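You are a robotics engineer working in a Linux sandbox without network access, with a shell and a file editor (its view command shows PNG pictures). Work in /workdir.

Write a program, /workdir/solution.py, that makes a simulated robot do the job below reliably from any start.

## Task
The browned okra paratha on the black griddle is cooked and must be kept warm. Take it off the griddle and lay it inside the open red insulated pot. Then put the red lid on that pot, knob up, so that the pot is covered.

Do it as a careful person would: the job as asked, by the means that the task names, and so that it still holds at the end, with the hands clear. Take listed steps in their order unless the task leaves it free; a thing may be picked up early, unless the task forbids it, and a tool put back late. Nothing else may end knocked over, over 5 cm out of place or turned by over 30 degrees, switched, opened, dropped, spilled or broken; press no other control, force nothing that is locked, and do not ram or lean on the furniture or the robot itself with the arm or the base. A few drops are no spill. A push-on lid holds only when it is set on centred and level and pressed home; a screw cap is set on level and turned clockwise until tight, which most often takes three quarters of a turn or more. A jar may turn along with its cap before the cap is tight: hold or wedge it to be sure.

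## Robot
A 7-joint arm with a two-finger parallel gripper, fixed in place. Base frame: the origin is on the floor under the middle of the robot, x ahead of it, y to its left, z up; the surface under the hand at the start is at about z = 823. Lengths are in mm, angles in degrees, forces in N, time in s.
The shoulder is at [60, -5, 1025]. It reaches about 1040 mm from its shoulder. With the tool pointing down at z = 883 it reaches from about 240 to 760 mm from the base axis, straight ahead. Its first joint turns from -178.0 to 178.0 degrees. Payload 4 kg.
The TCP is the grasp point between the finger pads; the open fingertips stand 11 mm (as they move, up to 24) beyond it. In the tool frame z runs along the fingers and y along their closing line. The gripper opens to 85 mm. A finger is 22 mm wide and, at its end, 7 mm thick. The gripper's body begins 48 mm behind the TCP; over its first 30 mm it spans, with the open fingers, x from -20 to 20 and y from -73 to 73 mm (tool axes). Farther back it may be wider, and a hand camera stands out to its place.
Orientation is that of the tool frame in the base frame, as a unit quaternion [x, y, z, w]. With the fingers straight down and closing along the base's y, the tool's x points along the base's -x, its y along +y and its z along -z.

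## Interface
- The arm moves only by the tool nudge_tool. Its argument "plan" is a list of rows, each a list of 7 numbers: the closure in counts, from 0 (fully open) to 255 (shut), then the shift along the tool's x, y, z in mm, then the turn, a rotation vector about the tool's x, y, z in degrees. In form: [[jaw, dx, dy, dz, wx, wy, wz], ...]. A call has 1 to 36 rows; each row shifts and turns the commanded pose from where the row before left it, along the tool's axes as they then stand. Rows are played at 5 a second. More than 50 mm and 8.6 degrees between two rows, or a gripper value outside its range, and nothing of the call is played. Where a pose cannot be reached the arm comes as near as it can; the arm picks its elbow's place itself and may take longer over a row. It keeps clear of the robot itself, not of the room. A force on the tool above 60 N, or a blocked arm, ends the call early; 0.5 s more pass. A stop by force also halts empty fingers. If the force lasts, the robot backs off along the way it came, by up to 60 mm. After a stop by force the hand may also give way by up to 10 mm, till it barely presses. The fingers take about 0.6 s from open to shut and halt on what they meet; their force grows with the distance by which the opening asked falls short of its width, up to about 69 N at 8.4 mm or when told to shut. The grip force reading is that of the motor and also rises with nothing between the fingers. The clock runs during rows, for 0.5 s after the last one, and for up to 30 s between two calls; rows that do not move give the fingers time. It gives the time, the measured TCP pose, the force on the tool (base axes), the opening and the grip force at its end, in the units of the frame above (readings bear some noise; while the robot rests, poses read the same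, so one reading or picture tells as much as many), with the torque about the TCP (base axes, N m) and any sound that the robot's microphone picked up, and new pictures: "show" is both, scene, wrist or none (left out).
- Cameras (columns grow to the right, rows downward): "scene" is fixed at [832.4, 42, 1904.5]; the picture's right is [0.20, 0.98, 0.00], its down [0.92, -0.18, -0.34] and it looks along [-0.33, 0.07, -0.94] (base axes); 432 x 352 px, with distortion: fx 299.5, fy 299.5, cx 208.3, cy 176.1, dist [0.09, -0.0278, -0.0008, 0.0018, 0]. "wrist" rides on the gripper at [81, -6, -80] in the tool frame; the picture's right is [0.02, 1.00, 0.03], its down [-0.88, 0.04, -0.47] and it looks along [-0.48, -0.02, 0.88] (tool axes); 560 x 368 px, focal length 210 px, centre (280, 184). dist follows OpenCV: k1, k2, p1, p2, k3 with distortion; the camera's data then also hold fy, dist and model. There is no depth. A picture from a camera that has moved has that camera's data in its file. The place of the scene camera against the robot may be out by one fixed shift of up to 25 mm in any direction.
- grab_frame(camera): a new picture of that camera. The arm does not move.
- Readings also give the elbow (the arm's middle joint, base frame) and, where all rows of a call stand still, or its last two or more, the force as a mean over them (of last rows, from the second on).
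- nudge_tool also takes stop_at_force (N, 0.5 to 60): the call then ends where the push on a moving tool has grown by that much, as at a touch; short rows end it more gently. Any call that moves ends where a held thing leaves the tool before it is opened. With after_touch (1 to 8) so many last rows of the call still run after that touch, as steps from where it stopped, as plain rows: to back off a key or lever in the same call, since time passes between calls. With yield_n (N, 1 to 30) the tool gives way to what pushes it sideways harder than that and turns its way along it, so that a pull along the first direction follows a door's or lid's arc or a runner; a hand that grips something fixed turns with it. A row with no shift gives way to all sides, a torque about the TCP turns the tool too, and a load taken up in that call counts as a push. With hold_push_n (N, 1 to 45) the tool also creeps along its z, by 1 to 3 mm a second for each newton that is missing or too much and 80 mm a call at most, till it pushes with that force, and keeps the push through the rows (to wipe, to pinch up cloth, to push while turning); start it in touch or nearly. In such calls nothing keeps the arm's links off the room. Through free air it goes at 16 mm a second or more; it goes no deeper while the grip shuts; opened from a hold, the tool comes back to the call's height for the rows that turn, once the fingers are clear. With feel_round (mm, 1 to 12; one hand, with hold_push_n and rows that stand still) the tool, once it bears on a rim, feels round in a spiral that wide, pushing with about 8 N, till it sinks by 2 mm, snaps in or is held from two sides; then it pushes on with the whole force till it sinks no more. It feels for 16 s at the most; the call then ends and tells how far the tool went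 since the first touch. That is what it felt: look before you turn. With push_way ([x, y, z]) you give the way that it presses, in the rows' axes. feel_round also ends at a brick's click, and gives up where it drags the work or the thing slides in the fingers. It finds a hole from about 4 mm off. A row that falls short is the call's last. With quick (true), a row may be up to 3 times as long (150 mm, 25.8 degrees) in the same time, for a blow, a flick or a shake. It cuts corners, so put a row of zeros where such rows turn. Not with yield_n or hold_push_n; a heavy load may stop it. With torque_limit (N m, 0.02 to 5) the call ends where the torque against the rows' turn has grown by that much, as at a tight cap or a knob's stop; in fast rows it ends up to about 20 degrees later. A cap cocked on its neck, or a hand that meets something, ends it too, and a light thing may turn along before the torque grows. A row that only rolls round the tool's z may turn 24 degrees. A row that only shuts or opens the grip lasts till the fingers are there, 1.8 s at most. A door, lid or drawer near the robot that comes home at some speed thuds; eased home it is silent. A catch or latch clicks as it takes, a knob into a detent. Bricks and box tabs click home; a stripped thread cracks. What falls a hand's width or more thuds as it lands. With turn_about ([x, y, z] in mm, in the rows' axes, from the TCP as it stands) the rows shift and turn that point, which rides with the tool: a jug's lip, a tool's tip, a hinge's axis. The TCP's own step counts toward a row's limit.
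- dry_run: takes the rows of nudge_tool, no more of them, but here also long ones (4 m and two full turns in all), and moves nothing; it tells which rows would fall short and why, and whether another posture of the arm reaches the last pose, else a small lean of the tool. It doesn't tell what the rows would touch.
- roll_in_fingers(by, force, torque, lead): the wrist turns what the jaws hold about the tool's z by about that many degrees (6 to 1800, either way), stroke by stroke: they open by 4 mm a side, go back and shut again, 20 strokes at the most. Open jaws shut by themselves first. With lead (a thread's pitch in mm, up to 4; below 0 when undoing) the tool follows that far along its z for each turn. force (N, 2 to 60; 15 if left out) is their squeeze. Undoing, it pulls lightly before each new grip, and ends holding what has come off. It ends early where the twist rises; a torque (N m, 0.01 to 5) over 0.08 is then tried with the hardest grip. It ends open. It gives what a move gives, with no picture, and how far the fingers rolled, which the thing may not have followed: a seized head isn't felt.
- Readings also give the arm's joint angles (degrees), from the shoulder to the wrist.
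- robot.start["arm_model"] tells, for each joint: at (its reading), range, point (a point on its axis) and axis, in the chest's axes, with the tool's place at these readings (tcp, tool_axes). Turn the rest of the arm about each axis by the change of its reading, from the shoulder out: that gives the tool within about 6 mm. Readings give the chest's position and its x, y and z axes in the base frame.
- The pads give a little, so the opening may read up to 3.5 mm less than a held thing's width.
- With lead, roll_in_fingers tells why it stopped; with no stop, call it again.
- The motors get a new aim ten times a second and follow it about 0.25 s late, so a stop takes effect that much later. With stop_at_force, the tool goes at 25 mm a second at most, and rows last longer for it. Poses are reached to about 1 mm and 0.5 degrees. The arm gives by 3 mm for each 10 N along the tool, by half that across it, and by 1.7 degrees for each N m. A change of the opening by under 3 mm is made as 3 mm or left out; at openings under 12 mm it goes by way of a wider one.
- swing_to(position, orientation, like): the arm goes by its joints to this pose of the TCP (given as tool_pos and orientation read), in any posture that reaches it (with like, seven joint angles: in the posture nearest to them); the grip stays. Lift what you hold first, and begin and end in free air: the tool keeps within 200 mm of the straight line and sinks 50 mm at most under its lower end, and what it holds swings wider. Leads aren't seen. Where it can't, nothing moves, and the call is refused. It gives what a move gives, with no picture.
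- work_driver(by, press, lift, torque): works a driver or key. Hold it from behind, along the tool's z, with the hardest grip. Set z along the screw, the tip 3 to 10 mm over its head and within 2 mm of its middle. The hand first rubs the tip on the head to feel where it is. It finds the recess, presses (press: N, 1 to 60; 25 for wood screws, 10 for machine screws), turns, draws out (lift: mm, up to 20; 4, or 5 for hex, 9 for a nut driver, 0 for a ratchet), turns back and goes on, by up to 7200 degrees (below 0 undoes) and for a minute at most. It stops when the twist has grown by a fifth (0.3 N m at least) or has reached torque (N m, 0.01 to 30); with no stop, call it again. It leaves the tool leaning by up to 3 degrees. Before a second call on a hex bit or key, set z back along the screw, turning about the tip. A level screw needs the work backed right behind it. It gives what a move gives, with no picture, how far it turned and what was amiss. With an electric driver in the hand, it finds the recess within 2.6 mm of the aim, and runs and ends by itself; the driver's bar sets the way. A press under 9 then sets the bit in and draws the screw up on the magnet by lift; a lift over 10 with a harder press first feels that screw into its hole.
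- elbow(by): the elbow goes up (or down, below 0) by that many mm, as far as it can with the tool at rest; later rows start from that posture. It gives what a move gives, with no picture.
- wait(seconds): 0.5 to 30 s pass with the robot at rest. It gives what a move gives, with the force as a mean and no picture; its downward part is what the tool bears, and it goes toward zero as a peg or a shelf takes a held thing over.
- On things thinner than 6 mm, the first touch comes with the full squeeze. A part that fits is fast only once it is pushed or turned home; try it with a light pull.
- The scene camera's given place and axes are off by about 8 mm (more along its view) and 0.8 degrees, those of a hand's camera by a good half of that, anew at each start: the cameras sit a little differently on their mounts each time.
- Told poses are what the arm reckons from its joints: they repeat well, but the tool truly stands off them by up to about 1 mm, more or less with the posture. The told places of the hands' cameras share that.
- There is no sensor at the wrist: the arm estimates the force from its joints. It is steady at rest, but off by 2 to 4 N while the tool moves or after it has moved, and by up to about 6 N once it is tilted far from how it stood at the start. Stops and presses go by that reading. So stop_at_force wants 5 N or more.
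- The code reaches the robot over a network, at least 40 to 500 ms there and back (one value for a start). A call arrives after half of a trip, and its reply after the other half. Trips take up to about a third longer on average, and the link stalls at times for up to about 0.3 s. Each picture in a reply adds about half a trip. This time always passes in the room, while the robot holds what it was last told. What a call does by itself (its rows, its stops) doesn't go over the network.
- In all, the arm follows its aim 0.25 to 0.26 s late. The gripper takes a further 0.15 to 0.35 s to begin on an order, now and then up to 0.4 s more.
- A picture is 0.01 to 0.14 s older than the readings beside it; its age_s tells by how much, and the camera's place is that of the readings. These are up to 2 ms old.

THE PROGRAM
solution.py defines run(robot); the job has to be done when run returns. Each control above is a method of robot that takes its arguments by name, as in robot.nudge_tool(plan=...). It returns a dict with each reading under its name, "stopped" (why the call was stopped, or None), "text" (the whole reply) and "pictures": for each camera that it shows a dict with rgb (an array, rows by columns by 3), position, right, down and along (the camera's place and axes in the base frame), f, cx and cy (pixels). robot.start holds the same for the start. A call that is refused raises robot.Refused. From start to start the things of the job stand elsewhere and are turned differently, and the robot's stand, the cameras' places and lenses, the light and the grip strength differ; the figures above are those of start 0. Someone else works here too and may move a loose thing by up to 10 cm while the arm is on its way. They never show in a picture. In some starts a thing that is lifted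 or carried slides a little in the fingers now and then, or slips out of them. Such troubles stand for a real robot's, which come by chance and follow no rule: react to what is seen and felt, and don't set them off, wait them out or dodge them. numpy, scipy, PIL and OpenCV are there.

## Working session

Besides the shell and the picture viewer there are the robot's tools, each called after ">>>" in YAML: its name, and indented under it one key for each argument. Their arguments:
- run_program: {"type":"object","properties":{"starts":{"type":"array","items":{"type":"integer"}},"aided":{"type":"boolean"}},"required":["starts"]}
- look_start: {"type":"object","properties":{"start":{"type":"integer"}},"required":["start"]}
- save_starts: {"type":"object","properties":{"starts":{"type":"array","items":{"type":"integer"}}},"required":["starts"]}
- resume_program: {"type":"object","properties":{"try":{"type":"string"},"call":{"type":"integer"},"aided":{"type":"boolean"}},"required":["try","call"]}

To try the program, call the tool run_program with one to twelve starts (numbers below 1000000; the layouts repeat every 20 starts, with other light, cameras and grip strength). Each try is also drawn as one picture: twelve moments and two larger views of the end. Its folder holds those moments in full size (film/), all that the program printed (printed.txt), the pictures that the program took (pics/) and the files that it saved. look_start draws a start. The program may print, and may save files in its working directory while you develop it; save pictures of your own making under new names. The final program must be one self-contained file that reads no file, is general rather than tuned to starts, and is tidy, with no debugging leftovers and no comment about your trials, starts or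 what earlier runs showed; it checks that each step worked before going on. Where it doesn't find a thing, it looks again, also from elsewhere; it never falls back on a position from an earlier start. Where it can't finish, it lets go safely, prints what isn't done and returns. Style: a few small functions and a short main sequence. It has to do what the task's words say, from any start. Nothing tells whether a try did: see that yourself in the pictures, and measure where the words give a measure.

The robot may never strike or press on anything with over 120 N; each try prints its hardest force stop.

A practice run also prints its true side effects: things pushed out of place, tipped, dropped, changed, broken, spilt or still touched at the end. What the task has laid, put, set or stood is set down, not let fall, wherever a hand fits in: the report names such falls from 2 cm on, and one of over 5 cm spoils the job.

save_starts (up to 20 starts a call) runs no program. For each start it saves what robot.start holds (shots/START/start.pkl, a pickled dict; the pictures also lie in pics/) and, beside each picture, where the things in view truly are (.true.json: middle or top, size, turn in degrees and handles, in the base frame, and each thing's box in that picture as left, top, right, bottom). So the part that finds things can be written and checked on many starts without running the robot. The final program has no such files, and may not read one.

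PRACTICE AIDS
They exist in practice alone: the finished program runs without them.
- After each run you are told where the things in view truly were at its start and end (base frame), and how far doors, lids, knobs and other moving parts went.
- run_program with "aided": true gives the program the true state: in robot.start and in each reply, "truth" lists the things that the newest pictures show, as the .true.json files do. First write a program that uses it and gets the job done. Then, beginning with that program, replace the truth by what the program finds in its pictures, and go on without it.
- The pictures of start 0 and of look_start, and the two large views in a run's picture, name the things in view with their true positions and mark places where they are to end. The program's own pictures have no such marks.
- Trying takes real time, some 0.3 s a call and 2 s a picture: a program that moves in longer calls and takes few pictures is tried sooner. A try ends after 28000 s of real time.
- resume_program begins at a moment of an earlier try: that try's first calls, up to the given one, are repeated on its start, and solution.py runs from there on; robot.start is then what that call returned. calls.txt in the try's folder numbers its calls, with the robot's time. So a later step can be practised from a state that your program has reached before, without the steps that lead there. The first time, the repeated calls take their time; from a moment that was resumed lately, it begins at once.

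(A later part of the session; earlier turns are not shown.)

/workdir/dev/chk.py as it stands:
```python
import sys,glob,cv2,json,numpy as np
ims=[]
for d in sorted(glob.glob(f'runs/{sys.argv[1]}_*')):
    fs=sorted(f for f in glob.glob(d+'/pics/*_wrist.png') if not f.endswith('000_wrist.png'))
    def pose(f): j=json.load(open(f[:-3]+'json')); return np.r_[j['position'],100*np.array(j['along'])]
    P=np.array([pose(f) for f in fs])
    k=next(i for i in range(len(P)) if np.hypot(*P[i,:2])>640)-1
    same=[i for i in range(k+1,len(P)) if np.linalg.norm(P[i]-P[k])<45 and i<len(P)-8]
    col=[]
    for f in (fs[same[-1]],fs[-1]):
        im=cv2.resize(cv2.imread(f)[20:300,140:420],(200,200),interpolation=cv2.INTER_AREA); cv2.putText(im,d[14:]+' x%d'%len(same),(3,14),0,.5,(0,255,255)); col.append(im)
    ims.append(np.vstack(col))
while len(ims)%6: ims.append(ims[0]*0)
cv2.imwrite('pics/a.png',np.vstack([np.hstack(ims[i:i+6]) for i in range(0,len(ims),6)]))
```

View /workdir/pics/a.png

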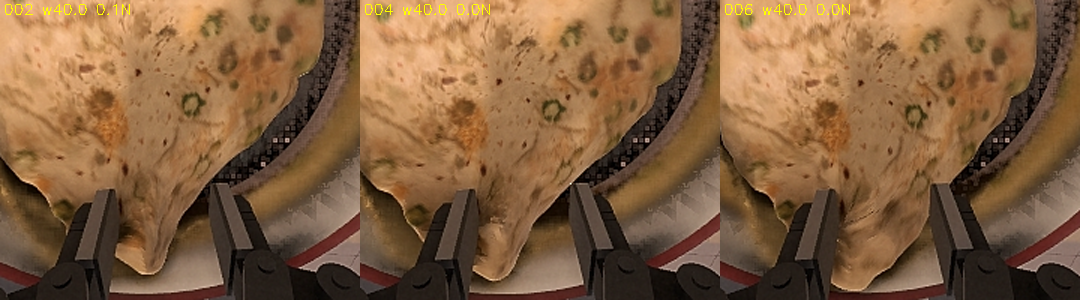

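>>> run_program:
  starts: [210,211,212,213,214,215,216,217,218,219,220,200]

```text
start 210: the program ran to its end; ended at 113 s after 77 calls; force stops 0; side effects: none; picture: runs/029_start210/film.png
truly, at the start (base frame, mm): okra paratha middle [916.0, -125.0, 949.0]; casserole top [348.0, -132.0, 825.0], turned -90.0 degrees; casserole lid middle [327.0, 120.0, 835.0], turned -163.0 degrees; insulated bread casserole middle [348.0, -132.0, 852.0], turned -90.0 degrees; lighter plunger middle [550.0, 378.0, 828.0], slid to -0.0 (shut 0.0, open 14.0); gas lighter middle [545.0, 486.0, 828.0], turned -87.0 degrees; steel turner middle [513.0, 51.0, 825.0], turned -89.0 degrees; left burner knob middle [731.0, 187.0, 892.0], turned to 0.0 degrees (shut 0.0, open 170.0)
truly, at the end (base frame, mm): casserole lid middle [348.0, -133.0, 898.0], turned 163.0 degrees; steel turner middle [513.0, 51.0, 825.0], turned -89.0 degrees; steel flour plate middle [628.0, -352.0, 838.0], turned -87.0 degrees; right burner knob middle [746.0, -141.0, 892.0], turned to 0.0 degrees (shut 0.0, open 170.0)
truly, parts that move: lighter plunger slides from 0 (shut) to 14 (open) mm: -0 at the start, -0 to -0 on the way, -0 at the end; left burner knob turns from 0 (shut) to 170 (open) degrees: 0 at the start, 0 to 0 on the way, 0 at the end; right burner knob turns from 0 (shut) to 170 (open) degrees: 0 at the start, 0 to 0 on the way, 0 at the end
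Done: the paratha is in the pot and the lid is on.

start 211: the program ran to its end; ended at 228 s after 135 calls; force stops 0; side effects: none; picture: runs/029_start211/film.png
truly, at the start (base frame, mm): okra paratha middle [871.0, -269.0, 956.0]; casserole top [264.0, -457.0, 831.0], turned -78.0 degrees; casserole lid middle [289.0, 106.0, 842.0], turned -105.0 degrees; insulated bread casserole middle [264.0, -457.0, 859.0], turned -78.0 degrees; steel turner middle [488.0, -106.0, 831.0], turned -95.0 degrees; right burner knob middle [700.0, -258.0, 898.0], turned to 0.0 degrees (shut 0.0, open 170.0); steel flour plate middle [553.0, -449.0, 844.0], turned -96.0 degrees
truly, at the end (base frame, mm): casserole lid middle [256.0, -461.0, 905.0], turned 162.0 degrees; steel flour plate middle [553.0, -449.0, 844.0], turned -96.0 degrees; steel turner middle [488.0, -106.0, 831.0], turned -95.0 degrees
truly, parts that move: right burner knob turns from 0 (shut) to 170 (open) degrees: 0 at the start, 0 to 0 on the way, 0 at the end; left burner knob turns from 0 (shut) to 170 (open) degrees: 0 at the start, 0 to 0 on the way, 0 at the end
Done: the paratha is in the pot and the lid is on.

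start 212: the program ran to its end; ended at 140 s after 92 calls; force stops 0; side effects: none; picture: runs/029_start212/film.png
truly, at the start (base frame, mm): okra paratha middle [659.0, -643.0, 956.0]; casserole top [103.0, -410.0, 831.0], turned -116.0 degrees; casserole lid middle [402.0, -38.0, 842.0], turned -63.0 degrees; insulated bread casserole middle [103.0, -410.0, 859.0], turned -116.0 degrees; steel turner middle [465.0, -248.0, 831.0], turned -135.0 degrees; left burner knob middle [754.0, -294.0, 898.0], turned to 0.0 degrees (shut 0.0, open 170.0); lighter plunger middle [766.0, -30.0, 834.0], slid to -0.0 (shut 0.0, open 14.0)
truly, at the end (base frame, mm): casserole lid middle [102.0, -409.0, 905.0], turned -130.0 degrees; insulated bread casserole middle [103.0, -410.0, 859.0], turned -131.0 degrees; steel flour plate middle [296.0, -594.0, 844.0], turned -133.0 degrees; steel turner middle [465.0, -248.0, 831.0], turned -135.0 degrees; wooden rolling pin middle [312.0, -727.0, 844.0], turned -170.0 degrees
truly, parts that move: left burner knob turns from 0 (shut) to 170 (open) degrees: 0 at the start, 0 to 0 on the way, 0 at the end; lighter plunger slides from 0 (shut) to 14 (open) mm: -0 at the start, -0 to -0 on the way, -0 at the end; right burner knob turns from 0 (shut) to 170 (open) degrees: 0 at the start, 0 to 0 on the way, 0 at the end
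Done: the paratha is in the pot and the lid is on.

start 213: the program ran to its end; ended at 125 s after 78 calls; force stops 0; side effects: none; picture: runs/029_start213/film.png
truly, at the start (base frame, mm): okra paratha middle [894.0, -154.0, 954.0]; casserole top [346.0, -342.0, 830.0], turned -105.0 degrees; casserole lid middle [292.0, 108.0, 840.0], turned 102.0 degrees; insulated bread casserole middle [346.0, -342.0, 857.0], turned -105.0 degrees; steel turner middle [502.0, 43.0, 830.0], turned -90.0 degrees; lighter plunger middle [555.0, 368.0, 833.0], slid to -0.0 (shut 0.0, open 14.0); left burner knob middle [726.0, 168.0, 896.0], turned to 0.0 degrees (shut 0.0, open 170.0); gas lighter middle [556.0, 476.0, 833.0], turned -90.0 degrees
truly, at the end (base frame, mm): casserole lid middle [346.0, -343.0, 903.0], turned 54.0 degrees; steel flour plate middle [595.0, -365.0, 842.0], turned -90.0 degrees; wooden rolling pin middle [697.0, -451.0, 842.0], turned -128.0 degrees; steel turner middle [502.0, 43.0, 830.0], turned -90.0 degrees
truly, parts that move: lighter plunger slides from 0 (shut) to 14 (open) mm: -0 at the start, -0 to -0 on the way, -0 at the end; left burner knob turns from 0 (shut) to 170 (open) degrees: 0 at the start, 0 to 0 on the way, 0 at the end; right burner knob turns from 0 (shut) to 170 (open) degrees: 0 at the start, 0 to 0 on the way, 0 at the end
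Done: the paratha is in the pot and the lid is on.

start 214: the program ran to its end; ended at 135 s after 85 calls; force stops 0; side effects: none; picture: runs/029_start214/film.png
truly, at the start (base frame, mm): okra paratha middle [870.0, -250.0, 957.0]; casserole top [270.0, -384.0, 832.0], turned 83.0 degrees; casserole lid middle [323.0, 70.0, 843.0], turned -82.0 degrees; insulated bread casserole middle [270.0, -384.0, 860.0], turned 83.0 degrees
truly, at the end (base frame, mm): casserole lid middle [271.0, -384.0, 906.0], turned -158.0 degrees; insulated bread casserole middle [271.0, -384.0, 860.0], turned 65.0 degrees; steel flour plate middle [555.0, -437.0, 845.0], turned -95.0 degrees; steel turner middle [539.0, -63.0, 832.0], turned -142.0 degrees
truly, parts that move: right burner knob turns from 0 (shut) to 170 (open) degrees: 0 at the start, 0 to 0 on the way, 0 at the end; left burner knob turns from 0 (shut) to 170 (open) degrees: 0 at the start, 0 to 0 on the way, 0 at the end; lighter plunger slides from 0 (shut) to 14 (open) mm: -0 at the start, -0 to -0 on the way, -0 at the end
Done: the paratha is in the pot and the lid is on.

start 215: the program ran to its end; ended at 121 s after 83 calls; force stops 0; side effects: none; picture: runs/029_start215/film.png
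truly, at the start (base frame, mm): okra paratha middle [881.0, -117.0, 943.0]; casserole top [266.0, -296.0, 818.0], turned -176.0 degrees; casserole lid middle [303.0, 239.0, 829.0], turned -18.0 degrees; insulated bread casserole middle [266.0, -296.0, 846.0], turned -176.0 degrees; steel turner middle [472.0, -8.0, 818.0], turned -86.0 degrees; left burner knob middle [707.0, 201.0, 885.0], turned to 0.0 degrees (shut 0.0, open 170.0)
truly, at the end (base frame, mm): casserole lid middle [267.0, -296.0, 892.0], turned -104.0 degrees; insulated bread casserole middle [267.0, -296.0, 846.0], turned -176.0 degrees; steel turner middle [472.0, -8.0, 818.0], turned -86.0 degrees; steel flour plate middle [586.0, -334.0, 831.0], turned -89.0 degrees
truly, parts that move: left burner knob turns from 0 (shut) to 170 (open) degrees: 0 at the start, 0 to 0 on the way, 0 at the end; right burner knob turns from 0 (shut) to 170 (open) degrees: 0 at the start, 0 to 0 on the way, 0 at the end; lighter plunger slides from 0 (shut) to 14 (open) mm: -0 at the start, -0 to -0 on the way, -0 at the end
Done: the paratha is in the pot and the lid is on.

start 216: the program ran to its end; ended at 121 s after 73 calls; force stops 0; side effects: none; picture: runs/029_start216/film.png
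truly, at the start (base frame, mm): okra paratha middle [501.0, -790.0, 952.0]; casserole top [21.0, -405.0, 828.0], turned -63.0 degrees; casserole lid middle [332.0, -145.0, 838.0], turned -128.0 degrees; insulated bread casserole middle [21.0, -405.0, 855.0], turned -63.0 degrees; steel turner middle [360.0, -434.0, 828.0], turned -138.0 degrees; right burner knob middle [384.0, -665.0, 895.0], turned to 0.0 degrees (shut 0.0, open 170.0)
truly, at the end (base frame, mm): casserole lid middle [22.0, -406.0, 901.0], turned 165.0 degrees; insulated bread casserole middle [22.0, -405.0, 855.0], turned -63.0 degrees; steel turner middle [360.0, -434.0, 828.0], turned -138.0 degrees; steel flour plate middle [145.0, -702.0, 840.0], turned -139.0 degrees
truly, parts that move: right burner knob turns from 0 (shut) to 170 (open) degrees: 0 at the start, 0 to 0 on the way, 0 at the end; left burner knob turns from 0 (shut) to 170 (open) degrees: 0 at the start, 0 to 0 on the way, 0 at the end; lighter plunger slides from 0 (shut) to 14 (open) mm: -0 at the start, -0 to -0 on the way, -0 at the end
Done: the paratha is in the pot and the lid is on.

start 217: the program ran to its end; ended at 130 s after 72 calls; force stops 0; side effects: none; picture: runs/029_start217/film.png
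truly, at the start (base frame, mm): okra paratha middle [917.0, -126.0, 959.0]; casserole top [317.0, -173.0, 835.0], turned -6.0 degrees; casserole lid middle [323.0, 105.0, 845.0], turned 96.0 degrees; insulated bread casserole middle [317.0, -173.0, 862.0], turned -6.0 degrees; steel turner middle [560.0, 5.0, 835.0], turned -133.0 degrees; steel flour plate middle [618.0, -337.0, 847.0], turned -90.0 degrees; right burner knob middle [746.0, -133.0, 902.0], turned to 0.0 degrees (shut 0.0, open 170.0)
truly, at the end (base frame, mm): casserole lid middle [317.0, -174.0, 908.0], turned 40.0 degrees; insulated bread casserole middle [317.0, -173.0, 862.0], turned -6.0 degrees; steel turner middle [560.0, 5.0, 835.0], turned -133.0 degrees; steel flour plate middle [618.0, -337.0, 847.0], turned -90.0 degrees
truly, parts that move: right burner knob turns from 0 (shut) to 170 (open) degrees: 0 at the start, 0 to 0 on the way, 0 at the end; left burner knob turns from 0 (shut) to 170 (open) degrees: 0 at the start, 0 to 0 on the way, 0 at the end; lighter plunger slides from 0 (shut) to 14 (open) mm: -0 at the start, -0 to -0 on the way, -0 at the end
Done: the paratha is in the pot and the lid is on.

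start 218: the program ran to its end; ended at 139 s after 91 calls; force stops 0; side effects: none; picture: runs/029_start218/film.png
truly, at the start (base frame, mm): okra paratha middle [914.0, -95.0, 959.0]; casserole top [316.0, -278.0, 834.0], turned -42.0 degrees; casserole lid middle [341.0, 117.0, 845.0], turned -84.0 degrees; insulated bread casserole middle [316.0, -278.0, 862.0], turned -42.0 degrees; steel turner middle [549.0, 27.0, 834.0], turned -138.0 degrees
truly, at the end (base frame, mm): casserole lid middle [316.0, -278.0, 908.0], turned -153.0 degrees; insulated bread casserole middle [316.0, -278.0, 862.0], turned -42.0 degrees; steel flour plate middle [608.0, -296.0, 847.0], turned -92.0 degrees; steel turner middle [549.0, 27.0, 834.0], turned -138.0 degrees
truly, parts that move: right burner knob turns from 0 (shut) to 170 (open) degrees: 0 at the start, 0 to 0 on the way, 0 at the end; left burner knob turns from 0 (shut) to 170 (open) degrees: 0 at the start, 0 to 0 on the way, 0 at the end; lighter plunger slides from 0 (shut) to 14 (open) mm: -0 at the start, -0 to -0 on the way, -0 at the end
Lid: the lid slipped from the fingers
Done: the paratha is in the pot and the lid is on.

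start 219: the program ran to its end; ended at 130 s after 73 calls; force stops 0; side effects: none; picture: runs/029_start219/film.png
truly, at the start (base frame, mm): okra paratha middle [879.0, -178.0, 951.0]; casserole top [281.0, -273.0, 826.0], turned 101.0 degrees; casserole lid middle [319.0, 325.0, 837.0], turned -87.0 degrees; insulated bread casserole middle [281.0, -273.0, 854.0], turned 101.0 degrees
truly, at the end (base frame, mm): casserole lid middle [281.0, -273.0, 900.0], turned 171.0 degrees; insulated bread casserole middle [281.0, -273.0, 854.0], turned 101.0 degrees; steel turner middle [444.0, -37.0, 826.0], turned -50.0 degrees; steel flour plate middle [574.0, -381.0, 839.0], turned -92.0 degrees
truly, parts that move: right burner knob turns from 0 (shut) to 170 (open) degrees: 0 at the start, 0 to 0 on the way, 0 at the end; left burner knob turns from 0 (shut) to 170 (open) degrees: 0 at the start, 0 to 0 on the way, 0 at the end; lighter plunger slides from 0 (shut) to 14 (open) mm: -0 at the start, -0 to -0 on the way, -0 at the end
Done: the paratha is in the pot and the lid is on.

start 220: the program ran to its end; ended at 128 s after 77 calls; force stops 0; side effects: none; picture: runs/029_start220/film.png
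truly, at the start (base frame, mm): okra paratha middle [911.0, 172.0, 955.0]; casserole top [334.0, 68.0, 831.0], turned 9.0 degrees; casserole lid middle [314.0, 431.0, 841.0], turned -72.0 degrees; insulated bread casserole middle [334.0, 68.0, 858.0], turned 9.0 degrees; steel flour plate middle [631.0, -64.0, 843.0], turned -86.0 degrees
truly, at the end (base frame, mm): casserole lid middle [334.0, 68.0, 904.0], turned -101.0 degrees; insulated bread casserole middle [334.0, 68.0, 858.0], turned 9.0 degrees; steel turner middle [491.0, 351.0, 831.0], turned -88.0 degrees; steel flour plate middle [631.0, -64.0, 843.0], turned -86.0 degrees
truly, parts that move: right burner knob turns from 0 (shut) to 170 (open) degrees: 0 at the start, 0 to 0 on the way, 0 at the end; left burner knob turns from 0 (shut) to 170 (open) degrees: 0 at the start, 0 to 0 on the way, 0 at the end; lighter plunger slides from 0 (shut) to 14 (open) mm: -0 at the start, -0 to -0 on the way, -0 at the end
Done: the paratha is in the pot and the lid is on.

start 200: the program ran to its end; ended at 150 s after 76 calls; force stops 0; side effects: none; picture: runs/029_start200/film.png
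truly, at the start (base frame, mm): okra paratha middle [911.0, 172.0, 955.0]; casserole top [334.0, 68.0, 831.0], turned 9.0 degrees; casserole lid middle [314.0, 431.0, 841.0], turned -72.0 degrees; insulated bread casserole middle [334.0, 68.0, 858.0], turned 9.0 degrees; steel turner middle [491.0, 351.0, 831.0], turned -88.0 degrees
truly, at the end (base frame, mm): casserole lid middle [334.0, 67.0, 904.0], turned -101.0 degrees; insulated bread casserole middle [334.0, 67.0, 858.0], turned 9.0 degrees; steel turner middle [491.0, 351.0, 831.0], turned -88.0 degrees; steel flour plate middle [631.0, -64.0, 843.0], turned -86.0 degrees
truly, parts that move: right burner knob turns from 0 (shut) to 170 (open) degrees: 0 at the start, 0 to 0 on the way, 0 at the end; left burner knob turns from 0 (shut) to 170 (open) degrees: 0 at the start, 0 to 0 on the way, 0 at the end; lighter plunger slides from 0 (shut) to 14 (open) mm: -0 at the start, -0 to -0 on the way, -0 at the end
Done: the paratha is in the pot and the lid is on.
```

```bash
cd /workdir && ls && python3 dev/chk.py 029 && cat solution.py
```

```text
dev
pics
runs
shots
solution.py
src
start0
"""Lay the paratha from the griddle in the red pot, then cover the pot with its lid."""
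from dataclasses import dataclass, field, replace

import cv2
import numpy as np
from scipy.optimize import least_squares
from scipy.spatial.transform import Rotation as Rot

UP = np.array([0.0, 0.0, 1.0])
SHOULDER = np.array([60.0, 0.0, 1025.0])
ROUGH_COUNTER = 823.0                   # only a plane to search in; heights are measured
POT_RADIUS, POT_HEIGHT, POT_DEPTH = 115.2, 71.0, 63.0
LID_RADIUS, LID_EDGE = 119.5, 9.0       # the lid's outline, and its height over the lid's foot
KNOB_HEIGHT = 28.0                      # top of the knob over the lid's outline
GRIDDLE_HEIGHT = 130.0                  # roughly, over the counter
WRIST_TO_TCP, FINGERTIP = 310.0, 24.0   # the fingertips stand so far beyond the TCP when shut
TRAVEL_HEIGHT = 1040.0
FOLD, THICKEST_FOLD = 2.8, 9.0          # an opening that holds a fold of paratha softly; its limit
PINCH_OFFSET = -55.0                    # the paratha is taken on the robot's side of its middle
ATTEMPTS = 8


class Failed(Exception):
    """A step could not be done."""


# ---------------------------------------------------------------- pictures

def fingertip(width):
    """How far the fingertips stand beyond the TCP at an opening."""
    return np.sqrt(57 ** 2 - (width / 2 - 4.9) ** 2) - 31.8


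def chroma(rgb):
    """Red over green and green over blue, as logarithms."""
    return -np.diff(np.log(np.float32(rgb) + 10), axis=-1)


class Camera:
    """What is learnt about a camera: how it shows colours and how it sits on its mount."""

    def __init__(self, picture):
        self.cast = np.median(chroma(picture["rgb"]), axis=(0, 1))
        self.mount = np.zeros(6)
        self.paratha_colour = None


class View:
    """One picture with its geometry and colour measures."""

    def __init__(self, picture, camera):
        self.camera = camera
        rgb = np.float32(picture["rgb"])
        self.light = 255 * (rgb / 255) ** 2.2
        self.position = np.array(picture["position"])
        self.axes = np.column_stack([picture[k] for k in ("right", "down", "along")])
        self.focal = np.array([picture["f"], picture.get("fy", picture["f"])])
        self.middle = np.array([picture["cx"], picture["cy"]])
        self.dist = picture.get("dist", np.zeros(5))
        self.chroma = chroma(cv2.GaussianBlur(rgb, (0, 0), 0.7)) - camera.cast
        reddish, yellowish = self.chroma[..., 0], self.chroma[..., 1]
        self.red = reddish - 0.5 * np.maximum(yellowish, 0)
        self.warm = np.minimum(yellowish, 3 * reddish + 0.1)
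        self.bright = rgb.max(axis=2)
        self.clear = np.ones(self.red.shape, np.float32)

    def pose(self):
        shift, turn = np.split(self.camera.mount, 2)
        return (self.position + self.axes @ shift,
                self.axes @ Rot.from_rotvec(turn, degrees=True).as_matrix())

    def project(self, points):
        origin, axes = self.pose()
        local = (points - origin) @ axes
        xy = local[..., :2] / np.maximum(local[..., 2:], 1e-3)
        r2 = np.minimum((xy ** 2).sum(axis=-1, keepdims=True), 1.5)
        return xy * (1 + self.dist[0] * r2 + self.dist[1] * r2 ** 2) * self.focal + self.middle

    def on_plane(self, pixels, point, normal=UP):
        """Where the rays of wrist camera pixels meet a plane."""
        origin, axes = self.pose()
        rays = (pixels - self.middle) / self.focal @ axes[:, :2].T + axes[:, 2]
        return origin + rays * ((point - origin) @ normal / (rays @ normal + 1e-9))[..., None]

    def hide_hand(self, tcp, rotation, width):
        """Mark the pixels that the gripper covers."""
        pixels = np.dstack(np.indices(self.red.shape)[::-1])
        axes = rotation.as_matrix()
        for side in (-13, 0, 13):
            local = (self.on_plane(pixels, tcp + side * axes[:, 0], axes[:, 0]) - tcp) @ axes
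            out, back = np.abs(local[..., 1]) - width / 2, fingertip(width) + 8 - local[..., 2]
            finger = (back > 0) & (out > -7) & (out < 14 + 0.7 * back)
            self.clear[(finger | (back > 62) & (out < 60)) & (back < 110)] = 0


def sample(image, pixels):
    """Image values at pixel places; zero outside the picture."""
    return cv2.remap(image, np.float32(np.clip(pixels, -9, 9999)), None, cv2.INTER_LINEAR)


# ---------------------------------------------------------------- round red things

@dataclass
class Circle:
    """The pot's rim or the lid's edge; seen is the share of it that the pictures bear out."""
    centre: np.ndarray
    radius: float
    tilt: np.ndarray = field(default_factory=lambda: np.zeros(2))
    seen: float = 0.0

    @property
    def rotation(self):
        return Rot.from_rotvec([*self.tilt, 0], degrees=True)

    @property
    def normal(self):
        return self.rotation.apply(UP)

    def points(self, grow=0.0):
        angle = np.linspace(0, 2 * np.pi, 120, endpoint=False)
        spokes = np.column_stack([np.cos(angle), np.sin(angle), 0 * angle])
        return self.centre + self.rotation.apply(spokes) * (self.radius + grow)


def red_edge(view, circle, reach):
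    """Pixels where red ends going outward, within reach (pixels) of the circle's image."""
    start = view.project(circle.points())
    along = np.roll(start, 1, axis=0) - np.roll(start, -1, axis=0)
    out = along[:, ::-1] * [1, -1] / (np.linalg.norm(along, axis=1, keepdims=True) + 1e-9)
    out *= np.sign(((view.project(circle.points(1)) - start) * out).sum(axis=1, keepdims=True))

    def profile(image, at, steps):
        return sample(image, at[:, None] + out[:, None] * steps[:, None])

    steps = np.arange(-reach, reach + 0.1, 0.5)
    drop = profile(view.red, start, steps - 2) - profile(view.red, start, steps + 2)
    edge = start + out * steps[drop.argmax(axis=1), None]
    window = np.linspace(-3, 3, 25)
    for _ in range(3):
        colours = profile(view.light, edge, window)
        change = colours[:, -1] - colours[:, 0]
        share = np.einsum("ijk,ik->ij", colours - colours[:, :1], change)
        share /= (change ** 2).sum(axis=1, keepdims=True) + 1
        edge = edge + out * np.clip(3 - 6 * share.mean(axis=1, keepdims=True), -1, 1)
    return edge[(drop.max(axis=1) > 0.1) & (profile(view.clear, edge, window).min(axis=1) > 0.99)]


def misfit(view, edge, circle):
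    """How far edge pixels lie from a circle, in about pixels."""
    points = view.on_plane(edge, circle.centre, circle.normal)
    depth = (points - view.position) @ view.axes[:, 2]
    return (np.linalg.norm(points - circle.centre, axis=1) - circle.radius) * view.focal[0] / depth


def fit_circle(views, guess, height=30.0, size=0.0, tilt=0.0, mount=0.0):
    """Fit a circle to a red outline. The keywords say how freely each quantity may change."""
    camera = views[0].camera
    prior = np.r_[guess.centre, guess.radius, guess.tilt, camera.mount]
    spread = np.r_[50, 50, height, size, tilt, tilt, [4 * mount] * 3, [0.5 * mount] * 3]
    free = np.diag(spread)[spread > 0]

    def model(x):
        values = prior + x @ free
        camera.mount = values[6:]
        return Circle(values[:3], values[3], values[4:6])

    def residuals(x):
        circle = model(x)
        return np.concatenate([misfit(v, e, circle) for v, e in zip(views, edges)] + [0.5 * x])

    x = np.zeros(len(free))
    for reach, scale in ((24, 3.0), (10, 1.0), (4, 0.4), (3, 0.4)):
        edges = [red_edge(view, model(x), reach) for view in views]
        x = least_squares(residuals, x, loss="cauchy", f_scale=scale).x
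    close = np.abs(residuals(x)[:-len(x)]) < 1.0
    return replace(model(x), seen=close.sum() / (120 * len(views)))


# ---------------------------------------------------------------- search from afar

CELL = 4.0


def plan_grid(centre, half):
    """Points of a level square round centre."""
    steps = np.arange(-half, half + 1, CELL)
    x, y = np.meshgrid(steps, steps)
    return centre + np.dstack([x, y, 0 * x])


def ring_mean(plan, inner, outer):
    """For each cell of a plan, the mean over a ring round it."""
    radius = np.linalg.norm(plan_grid(0, outer // CELL * CELL), axis=2)
    ring = np.float32((radius >= inner) & (radius <= outer))
    return cv2.filter2D(np.float32(plan), -1, ring / ring.sum(), borderType=cv2.BORDER_CONSTANT)


def lid_score(view, pixels):
    """A red disc."""
    red = sample(view.red, pixels) > 0.25
    beyond = ring_mean(red, LID_RADIUS + 8, LID_RADIUS + 24)
    return ring_mean(red, 0, LID_RADIUS - 8) - 0.5 * beyond


def pot_score(view, pixels):
    """A thin red ring that is not red inside."""
    red = np.clip(sample(view.red, pixels), 0, 0.6)
    line = cv2.morphologyEx(red, cv2.MORPH_TOPHAT, np.ones((9, 9))) > 0.09
    return ring_mean(line, POT_RADIUS - 9, POT_RADIUS) - ring_mean(red > 0.25, 0, POT_RADIUS - 40)


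def griddle_score(view, pixels):
    """A golden disc with black all round it."""
    bright = sample(view.bright, pixels) / np.median(view.bright)
    golden = (sample(view.warm, pixels) > 0.05) & (bright > 0.6)
    clear = sample(view.clear, pixels) > 0
    black = (bright < 0.6) & (sample(view.red, pixels) > -0.25) & clear
    return (ring_mean(golden, 0, 76) * ring_mean(black, 102, 120)
            / np.maximum(ring_mean(clear, 102, 120), 0.7))


def paratha_coloured(view):
    """Pixels that have the colour that the paratha showed on the griddle."""
    if view.camera.paratha_colour is None:
        return np.zeros_like(view.bright)
    off = cv2.GaussianBlur(view.chroma, (0, 0), 1.5) - view.camera.paratha_colour
    return np.float32((np.abs(off[..., 0]) < 0.13) & (off[..., 1] > -0.11) & (off[..., 1] < 0.2))


def paratha_pixels(view):
    """Pixels that have the paratha's colour and its mottling; raw dough is smooth."""
    coloured = paratha_coloured(view) > 0
    smooth = np.uint8(cv2.GaussianBlur(view.bright, (0, 0), 1.0))
    specks = np.abs(np.log((smooth + 10.0) / (cv2.medianBlur(smooth, 11) + 10.0))) > 0.01
    mottled = np.uint8(coloured & (cv2.blur(np.float32(specks), (13, 13)) > 0.5))
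    disc = cv2.getStructuringElement(cv2.MORPH_ELLIPSE, (21, 21))
    return np.float32(cv2.morphologyEx(mottled, cv2.MORPH_CLOSE, disc) & coloured)


def paratha_score(view, pixels):
    """A broad patch of paratha, wherever it lies."""
    return ring_mean(sample(paratha_pixels(view), pixels), 0, 56)


def spot(view, score, height):
    """The best score in a view for a thing at about that height, and its place."""
    points = plan_grid(np.array([500, -150, height]), 860)
    x, y = (points - SHOULDER)[..., 0], (points - SHOULDER)[..., 1]
    in_reach = (np.hypot(x, y) < 1000) & (np.abs(np.degrees(np.arctan2(y, x)) + 15) < 110)
    scores = score(view, view.project(points)) * in_reach
    best = np.unravel_index(scores.argmax(), scores.shape)
    return scores[best], points[best]


def surface_heights(first, second, pixels, levels):
    """For pixels of the first view, the level at which the second view shows the same."""
    def detail(view):
        shade = np.log(view.bright + 10)
        return cv2.GaussianBlur(shade, (0, 0), 1) - cv2.GaussianBlur(shade, (0, 0), 4)

    def local(image):
        return cv2.GaussianBlur(image, (0, 0), 2.5)

    here, there = sample(np.tanh(20 * detail(first)), pixels), np.tanh(20 * detail(second))
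    matches = []
    for level in levels:
        other = sample(there, second.project(first.on_plane(pixels, level * UP)))
        matches.append(local(here * other) / np.sqrt(local(here ** 2) * local(other ** 2) + 1e-6))
    return levels[np.argmax(matches, axis=0)]


def paratha_points(views, guess, counter):
    """Points all over the paratha that lies near guess, from two views side by side."""
    pixels = views[0].project(plan_grid(guess, 180))
    plan = cv2.medianBlur(np.uint8(sample(paratha_pixels(views[0]), pixels) > 0.5), 5)
    disc = cv2.getStructuringElement(cv2.MORPH_ELLIPSE, (9, 9))
    plan = cv2.morphologyEx(plan, cv2.MORPH_OPEN, disc)
    labels = cv2.connectedComponents(plan)[1]
    patch = plan.astype(bool) & (labels == labels.flat[(ring_mean(plan, 0, 56) * plan).argmax()])
    if patch.sum() * CELL ** 2 < 4000:
        raise Failed("the paratha is not where it seemed to be")
    heights = surface_heights(*views, pixels, counter + np.arange(-10, 190, 2.0))
    return views[0].on_plane(pixels[patch], heights[patch][:, None] * UP)


# ---------------------------------------------------------------- the arm

def azimuth(point):
    return np.degrees(np.arctan2(point[1] - SHOULDER[1], point[0] - SHOULDER[0]))


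def yaw(degrees):
    return Rot.from_euler("z", degrees, degrees=True)


def outward(point):
    """The level direction from the shoulder toward a point."""
    return yaw(azimuth(point)).apply([1, 0, 0])


def aim(point, gap, lean=0.0, roll=0.0):
    """A tool pose that points at a place from gap mm away, leaning outward as reach allows."""
    leans = np.arange(-40.0, 71.0)
    back = (gap + WRIST_TO_TCP) * np.sin(np.radians(leans))
    rise = (gap + WRIST_TO_TCP) * np.cos(np.radians(leans))
    x, y, z = point - SHOULDER
    stretch = np.hypot(np.hypot(x, y) - back, z + rise)
    strain = np.abs(stretch - np.clip(stretch, 270, 700))
    lean = leans[(100 * strain + np.abs(leans - lean)).argmin()]
    rotation = Rot.from_euler("ZYX", [azimuth(point), -lean, 180], degrees=True) * yaw(roll)
    return point - rotation.apply([0, 0, gap]), rotation


class Arm:
    """The robot, moved by poses in the base frame."""

    def __init__(self, robot):
        self.robot = robot
        self.camera = Camera(robot.start["pictures"]["wrist"])
        self.opening = 85.0
        self.read(robot.start)

    def read(self, reply):
        self.tcp = np.array(reply["tool_pos"])
        self.rotation = Rot.from_quat(reply["orientation"])
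        self.width, self.squeeze = reply["grip_width"], reply["gripper_force"]
        return reply

    def look(self):
        view = View(self.robot.grab_frame(camera="wrist")["pictures"]["wrist"], self.camera)
        view.hide_hand(self.tcp, self.rotation, self.width)
        return view

    def play(self, rows, **options):
        """Play rows of shift and turn at the present opening; returns why they stopped, if so."""
        plan = [[255 - 3 * self.opening, *map(float, row)] for row in rows]
        for first in range(0, len(plan), 36):
            reply = self.read(self.robot.nudge_tool(plan=plan[first:first + 36], **options))
            if reply["stopped"]:
                return reply["stopped"]
        return None

    def rows_to(self, tcp, rotation, step):
        """Rows that lead to a pose on an arc round the shoulder, about step mm each."""
        sweep = azimuth(tcp) - azimuth(self.tcp)
        start, end = self.tcp - SHOULDER, yaw(-sweep).apply(tcp - SHOULDER)
        turn = (self.rotation.inv() * yaw(-sweep) * rotation).as_rotvec()
        for count in range(1, 400):
            shares = np.linspace(0, 1, count + 1)[:, None]
< truncated lines 358-417 >
..._HEIGHT + 40)]
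        self.play(self.rows_to(self.tcp - self.rotation.apply(30 * UP), self.rotation, 15))
        self.play(self.rows_to(*aim(above, 0), 25))
        self.opening = 85.0

    def set_down(self):
        """Lower whatever may still be held until it rests, and let go."""
        if self.width > self.opening + 4 or self.opening <= FOLD:
            self.touch_down(self.tcp[2] - ROUGH_COUNTER)
        self.release()


def search(arm, name, score, heights, hints):
    """Look for a thing at the likely places first, then all over the counter."""
    sweep = [SHOULDER + yaw(heading).apply([distance, 0, 0])
             for distance in (380, 720) for heading in (-20, 20, 60, -60, -100)]
    for place in [*hints, *sweep]:
        view = arm.look_at(np.r_[place[:2], max(heights)], 260, 10)
        finds = [spot(view, score, height) for height in heights]
        value, found = max(finds, key=lambda find: find[0])
        if value > 0.55:
            return found
    raise Failed(f"the {name} was not found")


# ---------------------------------------------------------------- the pot

def measure_pot(arm, hints):
    """Measure the rim from several sides, which also tells how the camera sits on the hand."""
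    heights = ROUGH_COUNTER + POT_HEIGHT + np.arange(-40, 41, 10)
    sides = ((180, 20, 0), (200, 0, -80), (110, 0, -80), (110, 0, 80), (200, 0, 80), (150, 0, 0))
    for _ in range(ATTEMPTS):
        guess = search(arm, "pot", pot_score, heights, hints)
        views = [arm.look_at(guess, gap, lean, roll) for gap, lean, roll in sides]
        pot = fit_circle(views, Circle(guess, POT_RADIUS), size=4, mount=1)
        scatter = max(np.linalg.norm(fit_circle([view], pot).centre - pot.centre) for view in views)
        if scatter < 5 and pot.seen > 0.5:
            return pot
        arm.camera.mount, hints = np.zeros(6), [pot.centre]
    raise Failed("the pot could not be measured")


def pot_from_above(arm, pot):
    """Look into the pot; returns where it is now, and the view."""
    for _ in range(ATTEMPTS):
        view = arm.look_at(pot.centre, 150)
        now = fit_circle([view], pot, height=0)
        if now.seen > 0.4 and np.linalg.norm(now.centre - pot.centre) < 20:
            return now, view
        found = search(arm, "pot", pot_score, pot.centre[2] + np.arange(-20, 11, 10), [pot.centre])
        pot = replace(pot, centre=np.r_[found[:2], pot.centre[2]])
    raise Failed("the pot could not be measured")


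# ---------------------------------------------------------------- the paratha

def find_paratha(arm, counter, hints):
    """Points on the paratha. It is known by the griddle at first, and by its looks after that."""
    on_griddle = arm.camera.paratha_colour is None
    guess = search(arm, "paratha", griddle_score if on_griddle else paratha_score,
                   [counter + GRIDDLE_HEIGHT * (1 if on_griddle else 0.5)], hints)
    aside = 35 * np.cross(UP, outward(guess))
    views = [arm.look_at(guess + side, 190, 28) for side in (aside, -aside)]
    if on_griddle:
        value, guess = spot(views[0], griddle_score, guess[2])
        if value < 0.6:
            raise Failed("the paratha is not where it seemed to be")
        colours = sample(views[0].chroma, views[0].project(plan_grid(guess, 48)))
        arm.camera.paratha_colour = np.median(colours, axis=(0, 1))
    return paratha_points(views, guess, counter)


def pinch_place(points):
    """A level spot with room for both fingers, toward the paratha's near edge."""
    middle = points.mean(axis=0)
    wanted = middle + PINCH_OFFSET * outward(middle)
    local = yaw(-azimuth(middle)).apply(points)
    support = np.array([(np.abs(local - p) < [20, 36, 7]).all(axis=1).sum() for p in local])
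    good = points[support >= 0.85 * np.percentile(support, 90)]
    return good[np.linalg.norm((good - wanted)[:, :2], axis=1).argmin()]


def paratha_in_hand(arm, view):
    """Whether something thin is felt between the fingers, or paratha shows round their tips."""
    tips = view.project(arm.tcp + arm.rotation.apply([0, 0, FINGERTIP]))
    across, down = np.meshgrid(np.arange(-45, 46), np.arange(-40, 11))
    shown = sample(paratha_pixels(view), tips + np.dstack([across, down])).mean()
    return arm.width < THICKEST_FOLD and (arm.squeeze > 0.7 or shown > 0.08)


def paratha_stayed(view, points):
    """Whether the paratha still shows at the points where it was measured."""
    pixels = view.project(points[None])
    clear = sample(view.clear, pixels)
    return (sample(paratha_coloured(view), pixels) * clear).sum() >= 0.75 * clear.sum()


def pick_paratha(arm, pot, points, spread):
    """Gather spread mm into a fold and lift it; returns how far beyond its middle it is held."""
    place = pinch_place(points)
    lean = 0 if np.hypot(*(place - pot.centre)[:2]) < pot.radius + 80 else 28
    arm.opening = spread
    arm.travel(*aim(place + 110 * UP, FINGERTIP, lean))
    arm.move(*aim(place + 14 * UP, FINGERTIP, lean), stop_at_force=10)
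    if not paratha_stayed(arm.look(), points):
        raise Failed("it was moved")
    if not arm.touch_down(60):
        raise Failed("nothing was felt under it")
    arm.grip(50, 30, 12, FOLD, FOLD)
    if arm.width > THICKEST_FOLD:
        raise Failed("the fingers caught something else")
    for height, lean, step in ((60, lean, 12), (215, 35, 20)):
        arm.move(*aim(place + height * UP + 20 * outward(place), FINGERTIP, lean), step=step)
    if not paratha_in_hand(arm, arm.look()):
        raise Failed("it did not come up")
    return (place - points.mean(axis=0)) @ outward(place)


def lay_paratha(arm, pot, offset):
    """Lower the hanging edge into the far side of the pot and draw the rest down after it."""
    def hover(out, height, lean, step):
        place = pot.centre + out * outward(pot.centre) + (height - POT_DEPTH) * UP
        arm.move(*aim(place, FINGERTIP, lean), step=step)

    hover(160, 300, 25, 30)
    hover(110, 280, 15, 25)
    view = arm.look()
    if not paratha_in_hand(arm, view):
        raise Failed("it is not in the fingers")
    value, found = spot(view, pot_score, pot.centre[2])
    if value > 0.32 and np.linalg.norm(found - pot.centre) > 15:
        pot = replace(pot, centre=found)
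    for waypoint in ((150, 215, 25, 25), (60, 185, 25, 15), (25, 130, 22, 12), (-20, 60, 10, 12)):
        hover(*waypoint)
    offset = np.clip(offset, -52, 0)
    hover(offset, 15, 0, 10)
    arm.grip(40)
    hover(offset, 60, 0, 15)
    arm.grip(0, 0, 40)      # shutting the empty fingers strips off what clings to one of them
    hover(-30, 150, 0, 30)
    arm.opening = 85.0


def paratha_in_pot(view, pot):
    """Whether the paratha lies on the pot's floor, with none of it on the rim."""
    paratha = paratha_pixels(view)
    floor = sample(paratha, view.project(plan_grid(pot.centre - POT_DEPTH * UP, 56)))
    rim = sample(paratha, view.project(pot.points(-2)[None]))
    return floor.mean() > 0.3 and rim.sum() < 2


def paratha_clings(arm, view):
    """Whether the paratha hangs on one of the open fingers: then it moves as they close."""
    arm.grip(FOLD)
    after = arm.look()
    was, now = (paratha_pixels(each) * view.clear * after.clear for each in (view, after))
    if paratha_in_hand(arm, after) and np.abs(now - was).sum() > 0.35 * now.sum():
        print("Paratha: it clings to a finger")
        return True
    arm.grip(85)
    return False


def move_paratha(arm, pot, hints):
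    """Bring the paratha into the pot; returns the pot as last seen."""
    held, offset = False, PINCH_OFFSET
    for spread in np.resize([55.0, 72.0, 80.0], ATTEMPTS).tolist():
        try:
            if not held:
                points = find_paratha(arm, pot.centre[2] - POT_HEIGHT, hints)
                hints = [points.mean(axis=0)]
                offset = pick_paratha(arm, pot, points, spread)
            lay_paratha(arm, pot, offset)
            hints = [pot.centre, *hints]
        except Failed as trouble:
            print(f"Paratha: {trouble}")
            hints = [arm.tcp, *hints]
            held = not held and paratha_in_hand(arm, arm.look())
            if held:
                continue
            arm.release()
        pot, view = pot_from_above(arm, pot)
        if paratha_in_pot(view, pot):
            return pot
        held = paratha_clings(arm, view)
    raise Failed("the paratha could not be laid in the pot")


# ---------------------------------------------------------------- the lid

def fit_lid(views, guess, **freedom):
    """The lid's outline. Its rounded edge makes it look a little farther off than it is."""
    lid = fit_circle(views, guess, **freedom)
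    toward = (views[-1].position - lid.centre) * [1, 1, 0]
    return replace(lid, centre=lid.centre + toward / 70)


def find_lid(arm, pot, hints):
    """The lid, lying on the counter or on the pot, or leaning against the pot."""
    heights = pot.centre[2] + LID_EDGE - np.linspace(0, POT_HEIGHT, 4)
    guess = search(arm, "lid", lid_score, heights, hints)
    views = [arm.look_at(guess, gap) for gap in (260, 160)]
    hinge = np.cross(UP, guess - pot.centre)[:2] / (np.hypot(*(guess - pot.centre)[:2]) + 1)
    level = Circle(spot(views[0], lid_score, guess[2])[1], pot.radius * LID_RADIUS / POT_RADIUS)
    fits = [fit_lid(views, replace(level, tilt=angle * hinge), tilt=15) for angle in (0, 15, 30)]
    lid = max(fits, key=lambda fit: fit.seen)
    if lid.seen < 0.4:
        raise Failed("it could not be measured")
    return lid if np.linalg.norm(lid.tilt) > 2 else fit_lid(views, Circle(lid.centre, lid.radius))


def grasp_lid(arm, lid):
    """Come down on the knob in stages, following the lid if it is moved, and grip it."""
    gaps = (100, KNOB_HEIGHT + 35, KNOB_HEIGHT)
    stage = 0
    for _ in range(12):
        arm.opening = 50.0 if stage else 85.0
        rotation = lid.rotation * aim(lid.centre, KNOB_HEIGHT)[1]
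        care = dict(within=1.0, stop_at_force=10) if stage == 2 else {}
        arm.travel(lid.centre + gaps[stage] * lid.normal, rotation, **care)
        view = arm.look()
        guesses = (lid, replace(lid, centre=spot(view, lid_score, lid.centre[2])[1]))
        now = max((fit_lid([view], guess) for guess in guesses), key=lambda fit: fit.seen)
        if now.seen < 0.25:
            raise Failed("the lid is no longer there")
        moved = np.linalg.norm((now.centre - lid.centre) * [1, 1, 0.5]) > 4
        if moved and stage == 2:
            arm.move(lid.centre + gaps[1] * lid.normal, rotation)
        lid, stage = now, 0 if moved else stage + 1
        if stage == len(gaps):
            arm.grip(18)
            if not 22 < arm.width < 34:
                raise Failed("the fingers missed the knob")
            return lid
    raise Failed("the lid does not lie still")


def held_lid(arm, guess):
    """Where the lid in the fingers is now; it may have slid."""
    lid = fit_lid([arm.look()], guess, tilt=10)
    if lid.seen < 0.2 or arm.width < 22 or np.linalg.norm(lid.centre - arm.tcp) > KNOB_HEIGHT + 25:
        raise Failed("the lid slipped from the fingers")
    return lid


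def carry_lid(arm, lid, target):
    """Bring the held lid level, with its middle at target."""
    turn = yaw(azimuth(target) - azimuth(lid.centre)) * lid.rotation.inv()
    arm.move(target + turn.apply(arm.tcp - lid.centre), turn * arm.rotation, step=22)
    return held_lid(arm, Circle(target, lid.radius))


def is_seated(lid, pot):
    return (-6 < lid.centre[2] - pot.centre[2] < 3.5 and np.linalg.norm(lid.tilt) < 2
            and np.linalg.norm(lid.centre - pot.centre) < 20)


def seat_lid(arm, lid, pot):
    """Carry the lid over the pot, set it on, and ease it to and fro until it sinks home."""
    rise = max(pot.centre[2] + 35 - lid.points()[:, 2].min(), 0) * UP
    arm.move(arm.tcp + rise, arm.rotation, step=15)
    lid = held_lid(arm, replace(lid, centre=lid.centre + rise))
    lid = carry_lid(arm, lid, pot.centre + 35 * UP)
    for height in (20, 17, 14):
        lid = carry_lid(arm, lid, pot.centre + height * UP)
        if np.hypot(*(lid.centre - pot.centre)[:2]) < 0.6:
            break
    hang = lid.centre - arm.tcp
    if not arm.touch_down(32):
        return held_lid(arm, Circle(arm.tcp + hang, lid.radius))
    for way in (0, 1, 1, -1, -1, -1, 1, 1, -1, -1, 1):
        if way:
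            arm.play([[0, 0, 0, *arm.rotation.inv().apply(way * UP)]] * 8, hold_push_n=5)
        lid = held_lid(arm, Circle(arm.tcp + hang, lid.radius))
        if is_seated(lid, pot):
            break
    return lid


def park_lid(arm, lid, place):
    """Put the held lid back on the counter."""
    lid = carry_lid(arm, lid, lid.centre + 35 * UP)
    lid = carry_lid(arm, lid, np.r_[place[:2], lid.centre[2]])
    arm.touch_down(lid.centre[2] - place[2] + 10)
    arm.release()


def cover_pot(arm, pot, hints):
    """Put the lid on. If it will not sink home, it is set aside while the pot is measured anew."""
    rest = None
    for attempt in range(ATTEMPTS):
        try:
            lid = find_lid(arm, pot, hints)
            if is_seated(lid, pot):
                return
            lid = grasp_lid(arm, lid)
            rest = lid.centre if rest is None else rest
            lid = seat_lid(arm, lid, pot)
            leave_on = attempt == ATTEMPTS - 1 and np.linalg.norm(lid.centre - pot.centre) < 12
            if not (is_seated(lid, pot) or leave_on):
                park_lid(arm, lid, rest)
                pot, hints = pot_from_above(arm, pot)[0], [rest]
                continue
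            arm.release()
            lid = fit_lid([arm.look_at(lid.centre, 120)], lid, tilt=10)
            if lid.seen > 0.4 and is_seated(lid, pot):
                return
        except Failed as trouble:
            print(f"Lid: {trouble}")
            arm.set_down()
        hints = [arm.tcp, *hints]
    raise Failed("the lid could not be seated on the pot")


# ---------------------------------------------------------------- the job

def hints_from_scene(robot):
    """Likely places of the pot, the paratha and the lid, each as a list that may be empty."""
    picture = robot.start["pictures"]["scene"]
    view = View(picture, Camera(picture))
    finds = [spot(view, score, ROUGH_COUNTER + height) for score, height in
             ((pot_score, POT_HEIGHT), (griddle_score, GRIDDLE_HEIGHT), (lid_score, LID_EDGE))]
    return [[place] if value > 0.35 else [] for value, place in finds]


def run(robot):
    arm = Arm(robot)
    pot_hints, paratha_hints, lid_hints = hints_from_scene(robot)
    left = "the paratha is not in the pot and the pot is not covered"
    try:
        arm.take_posture()
        pot = measure_pot(arm, pot_hints)
        pot = move_paratha(arm, pot, paratha_hints)
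        left = "the pot is not covered"
        cover_pot(arm, pot, lid_hints)
        print("Done: the paratha is in the pot and the lid is on.")
    except (Failed, robot.Refused) as trouble:
        print(f"Not done: {left} ({trouble}).")
    arm.set_down()
```

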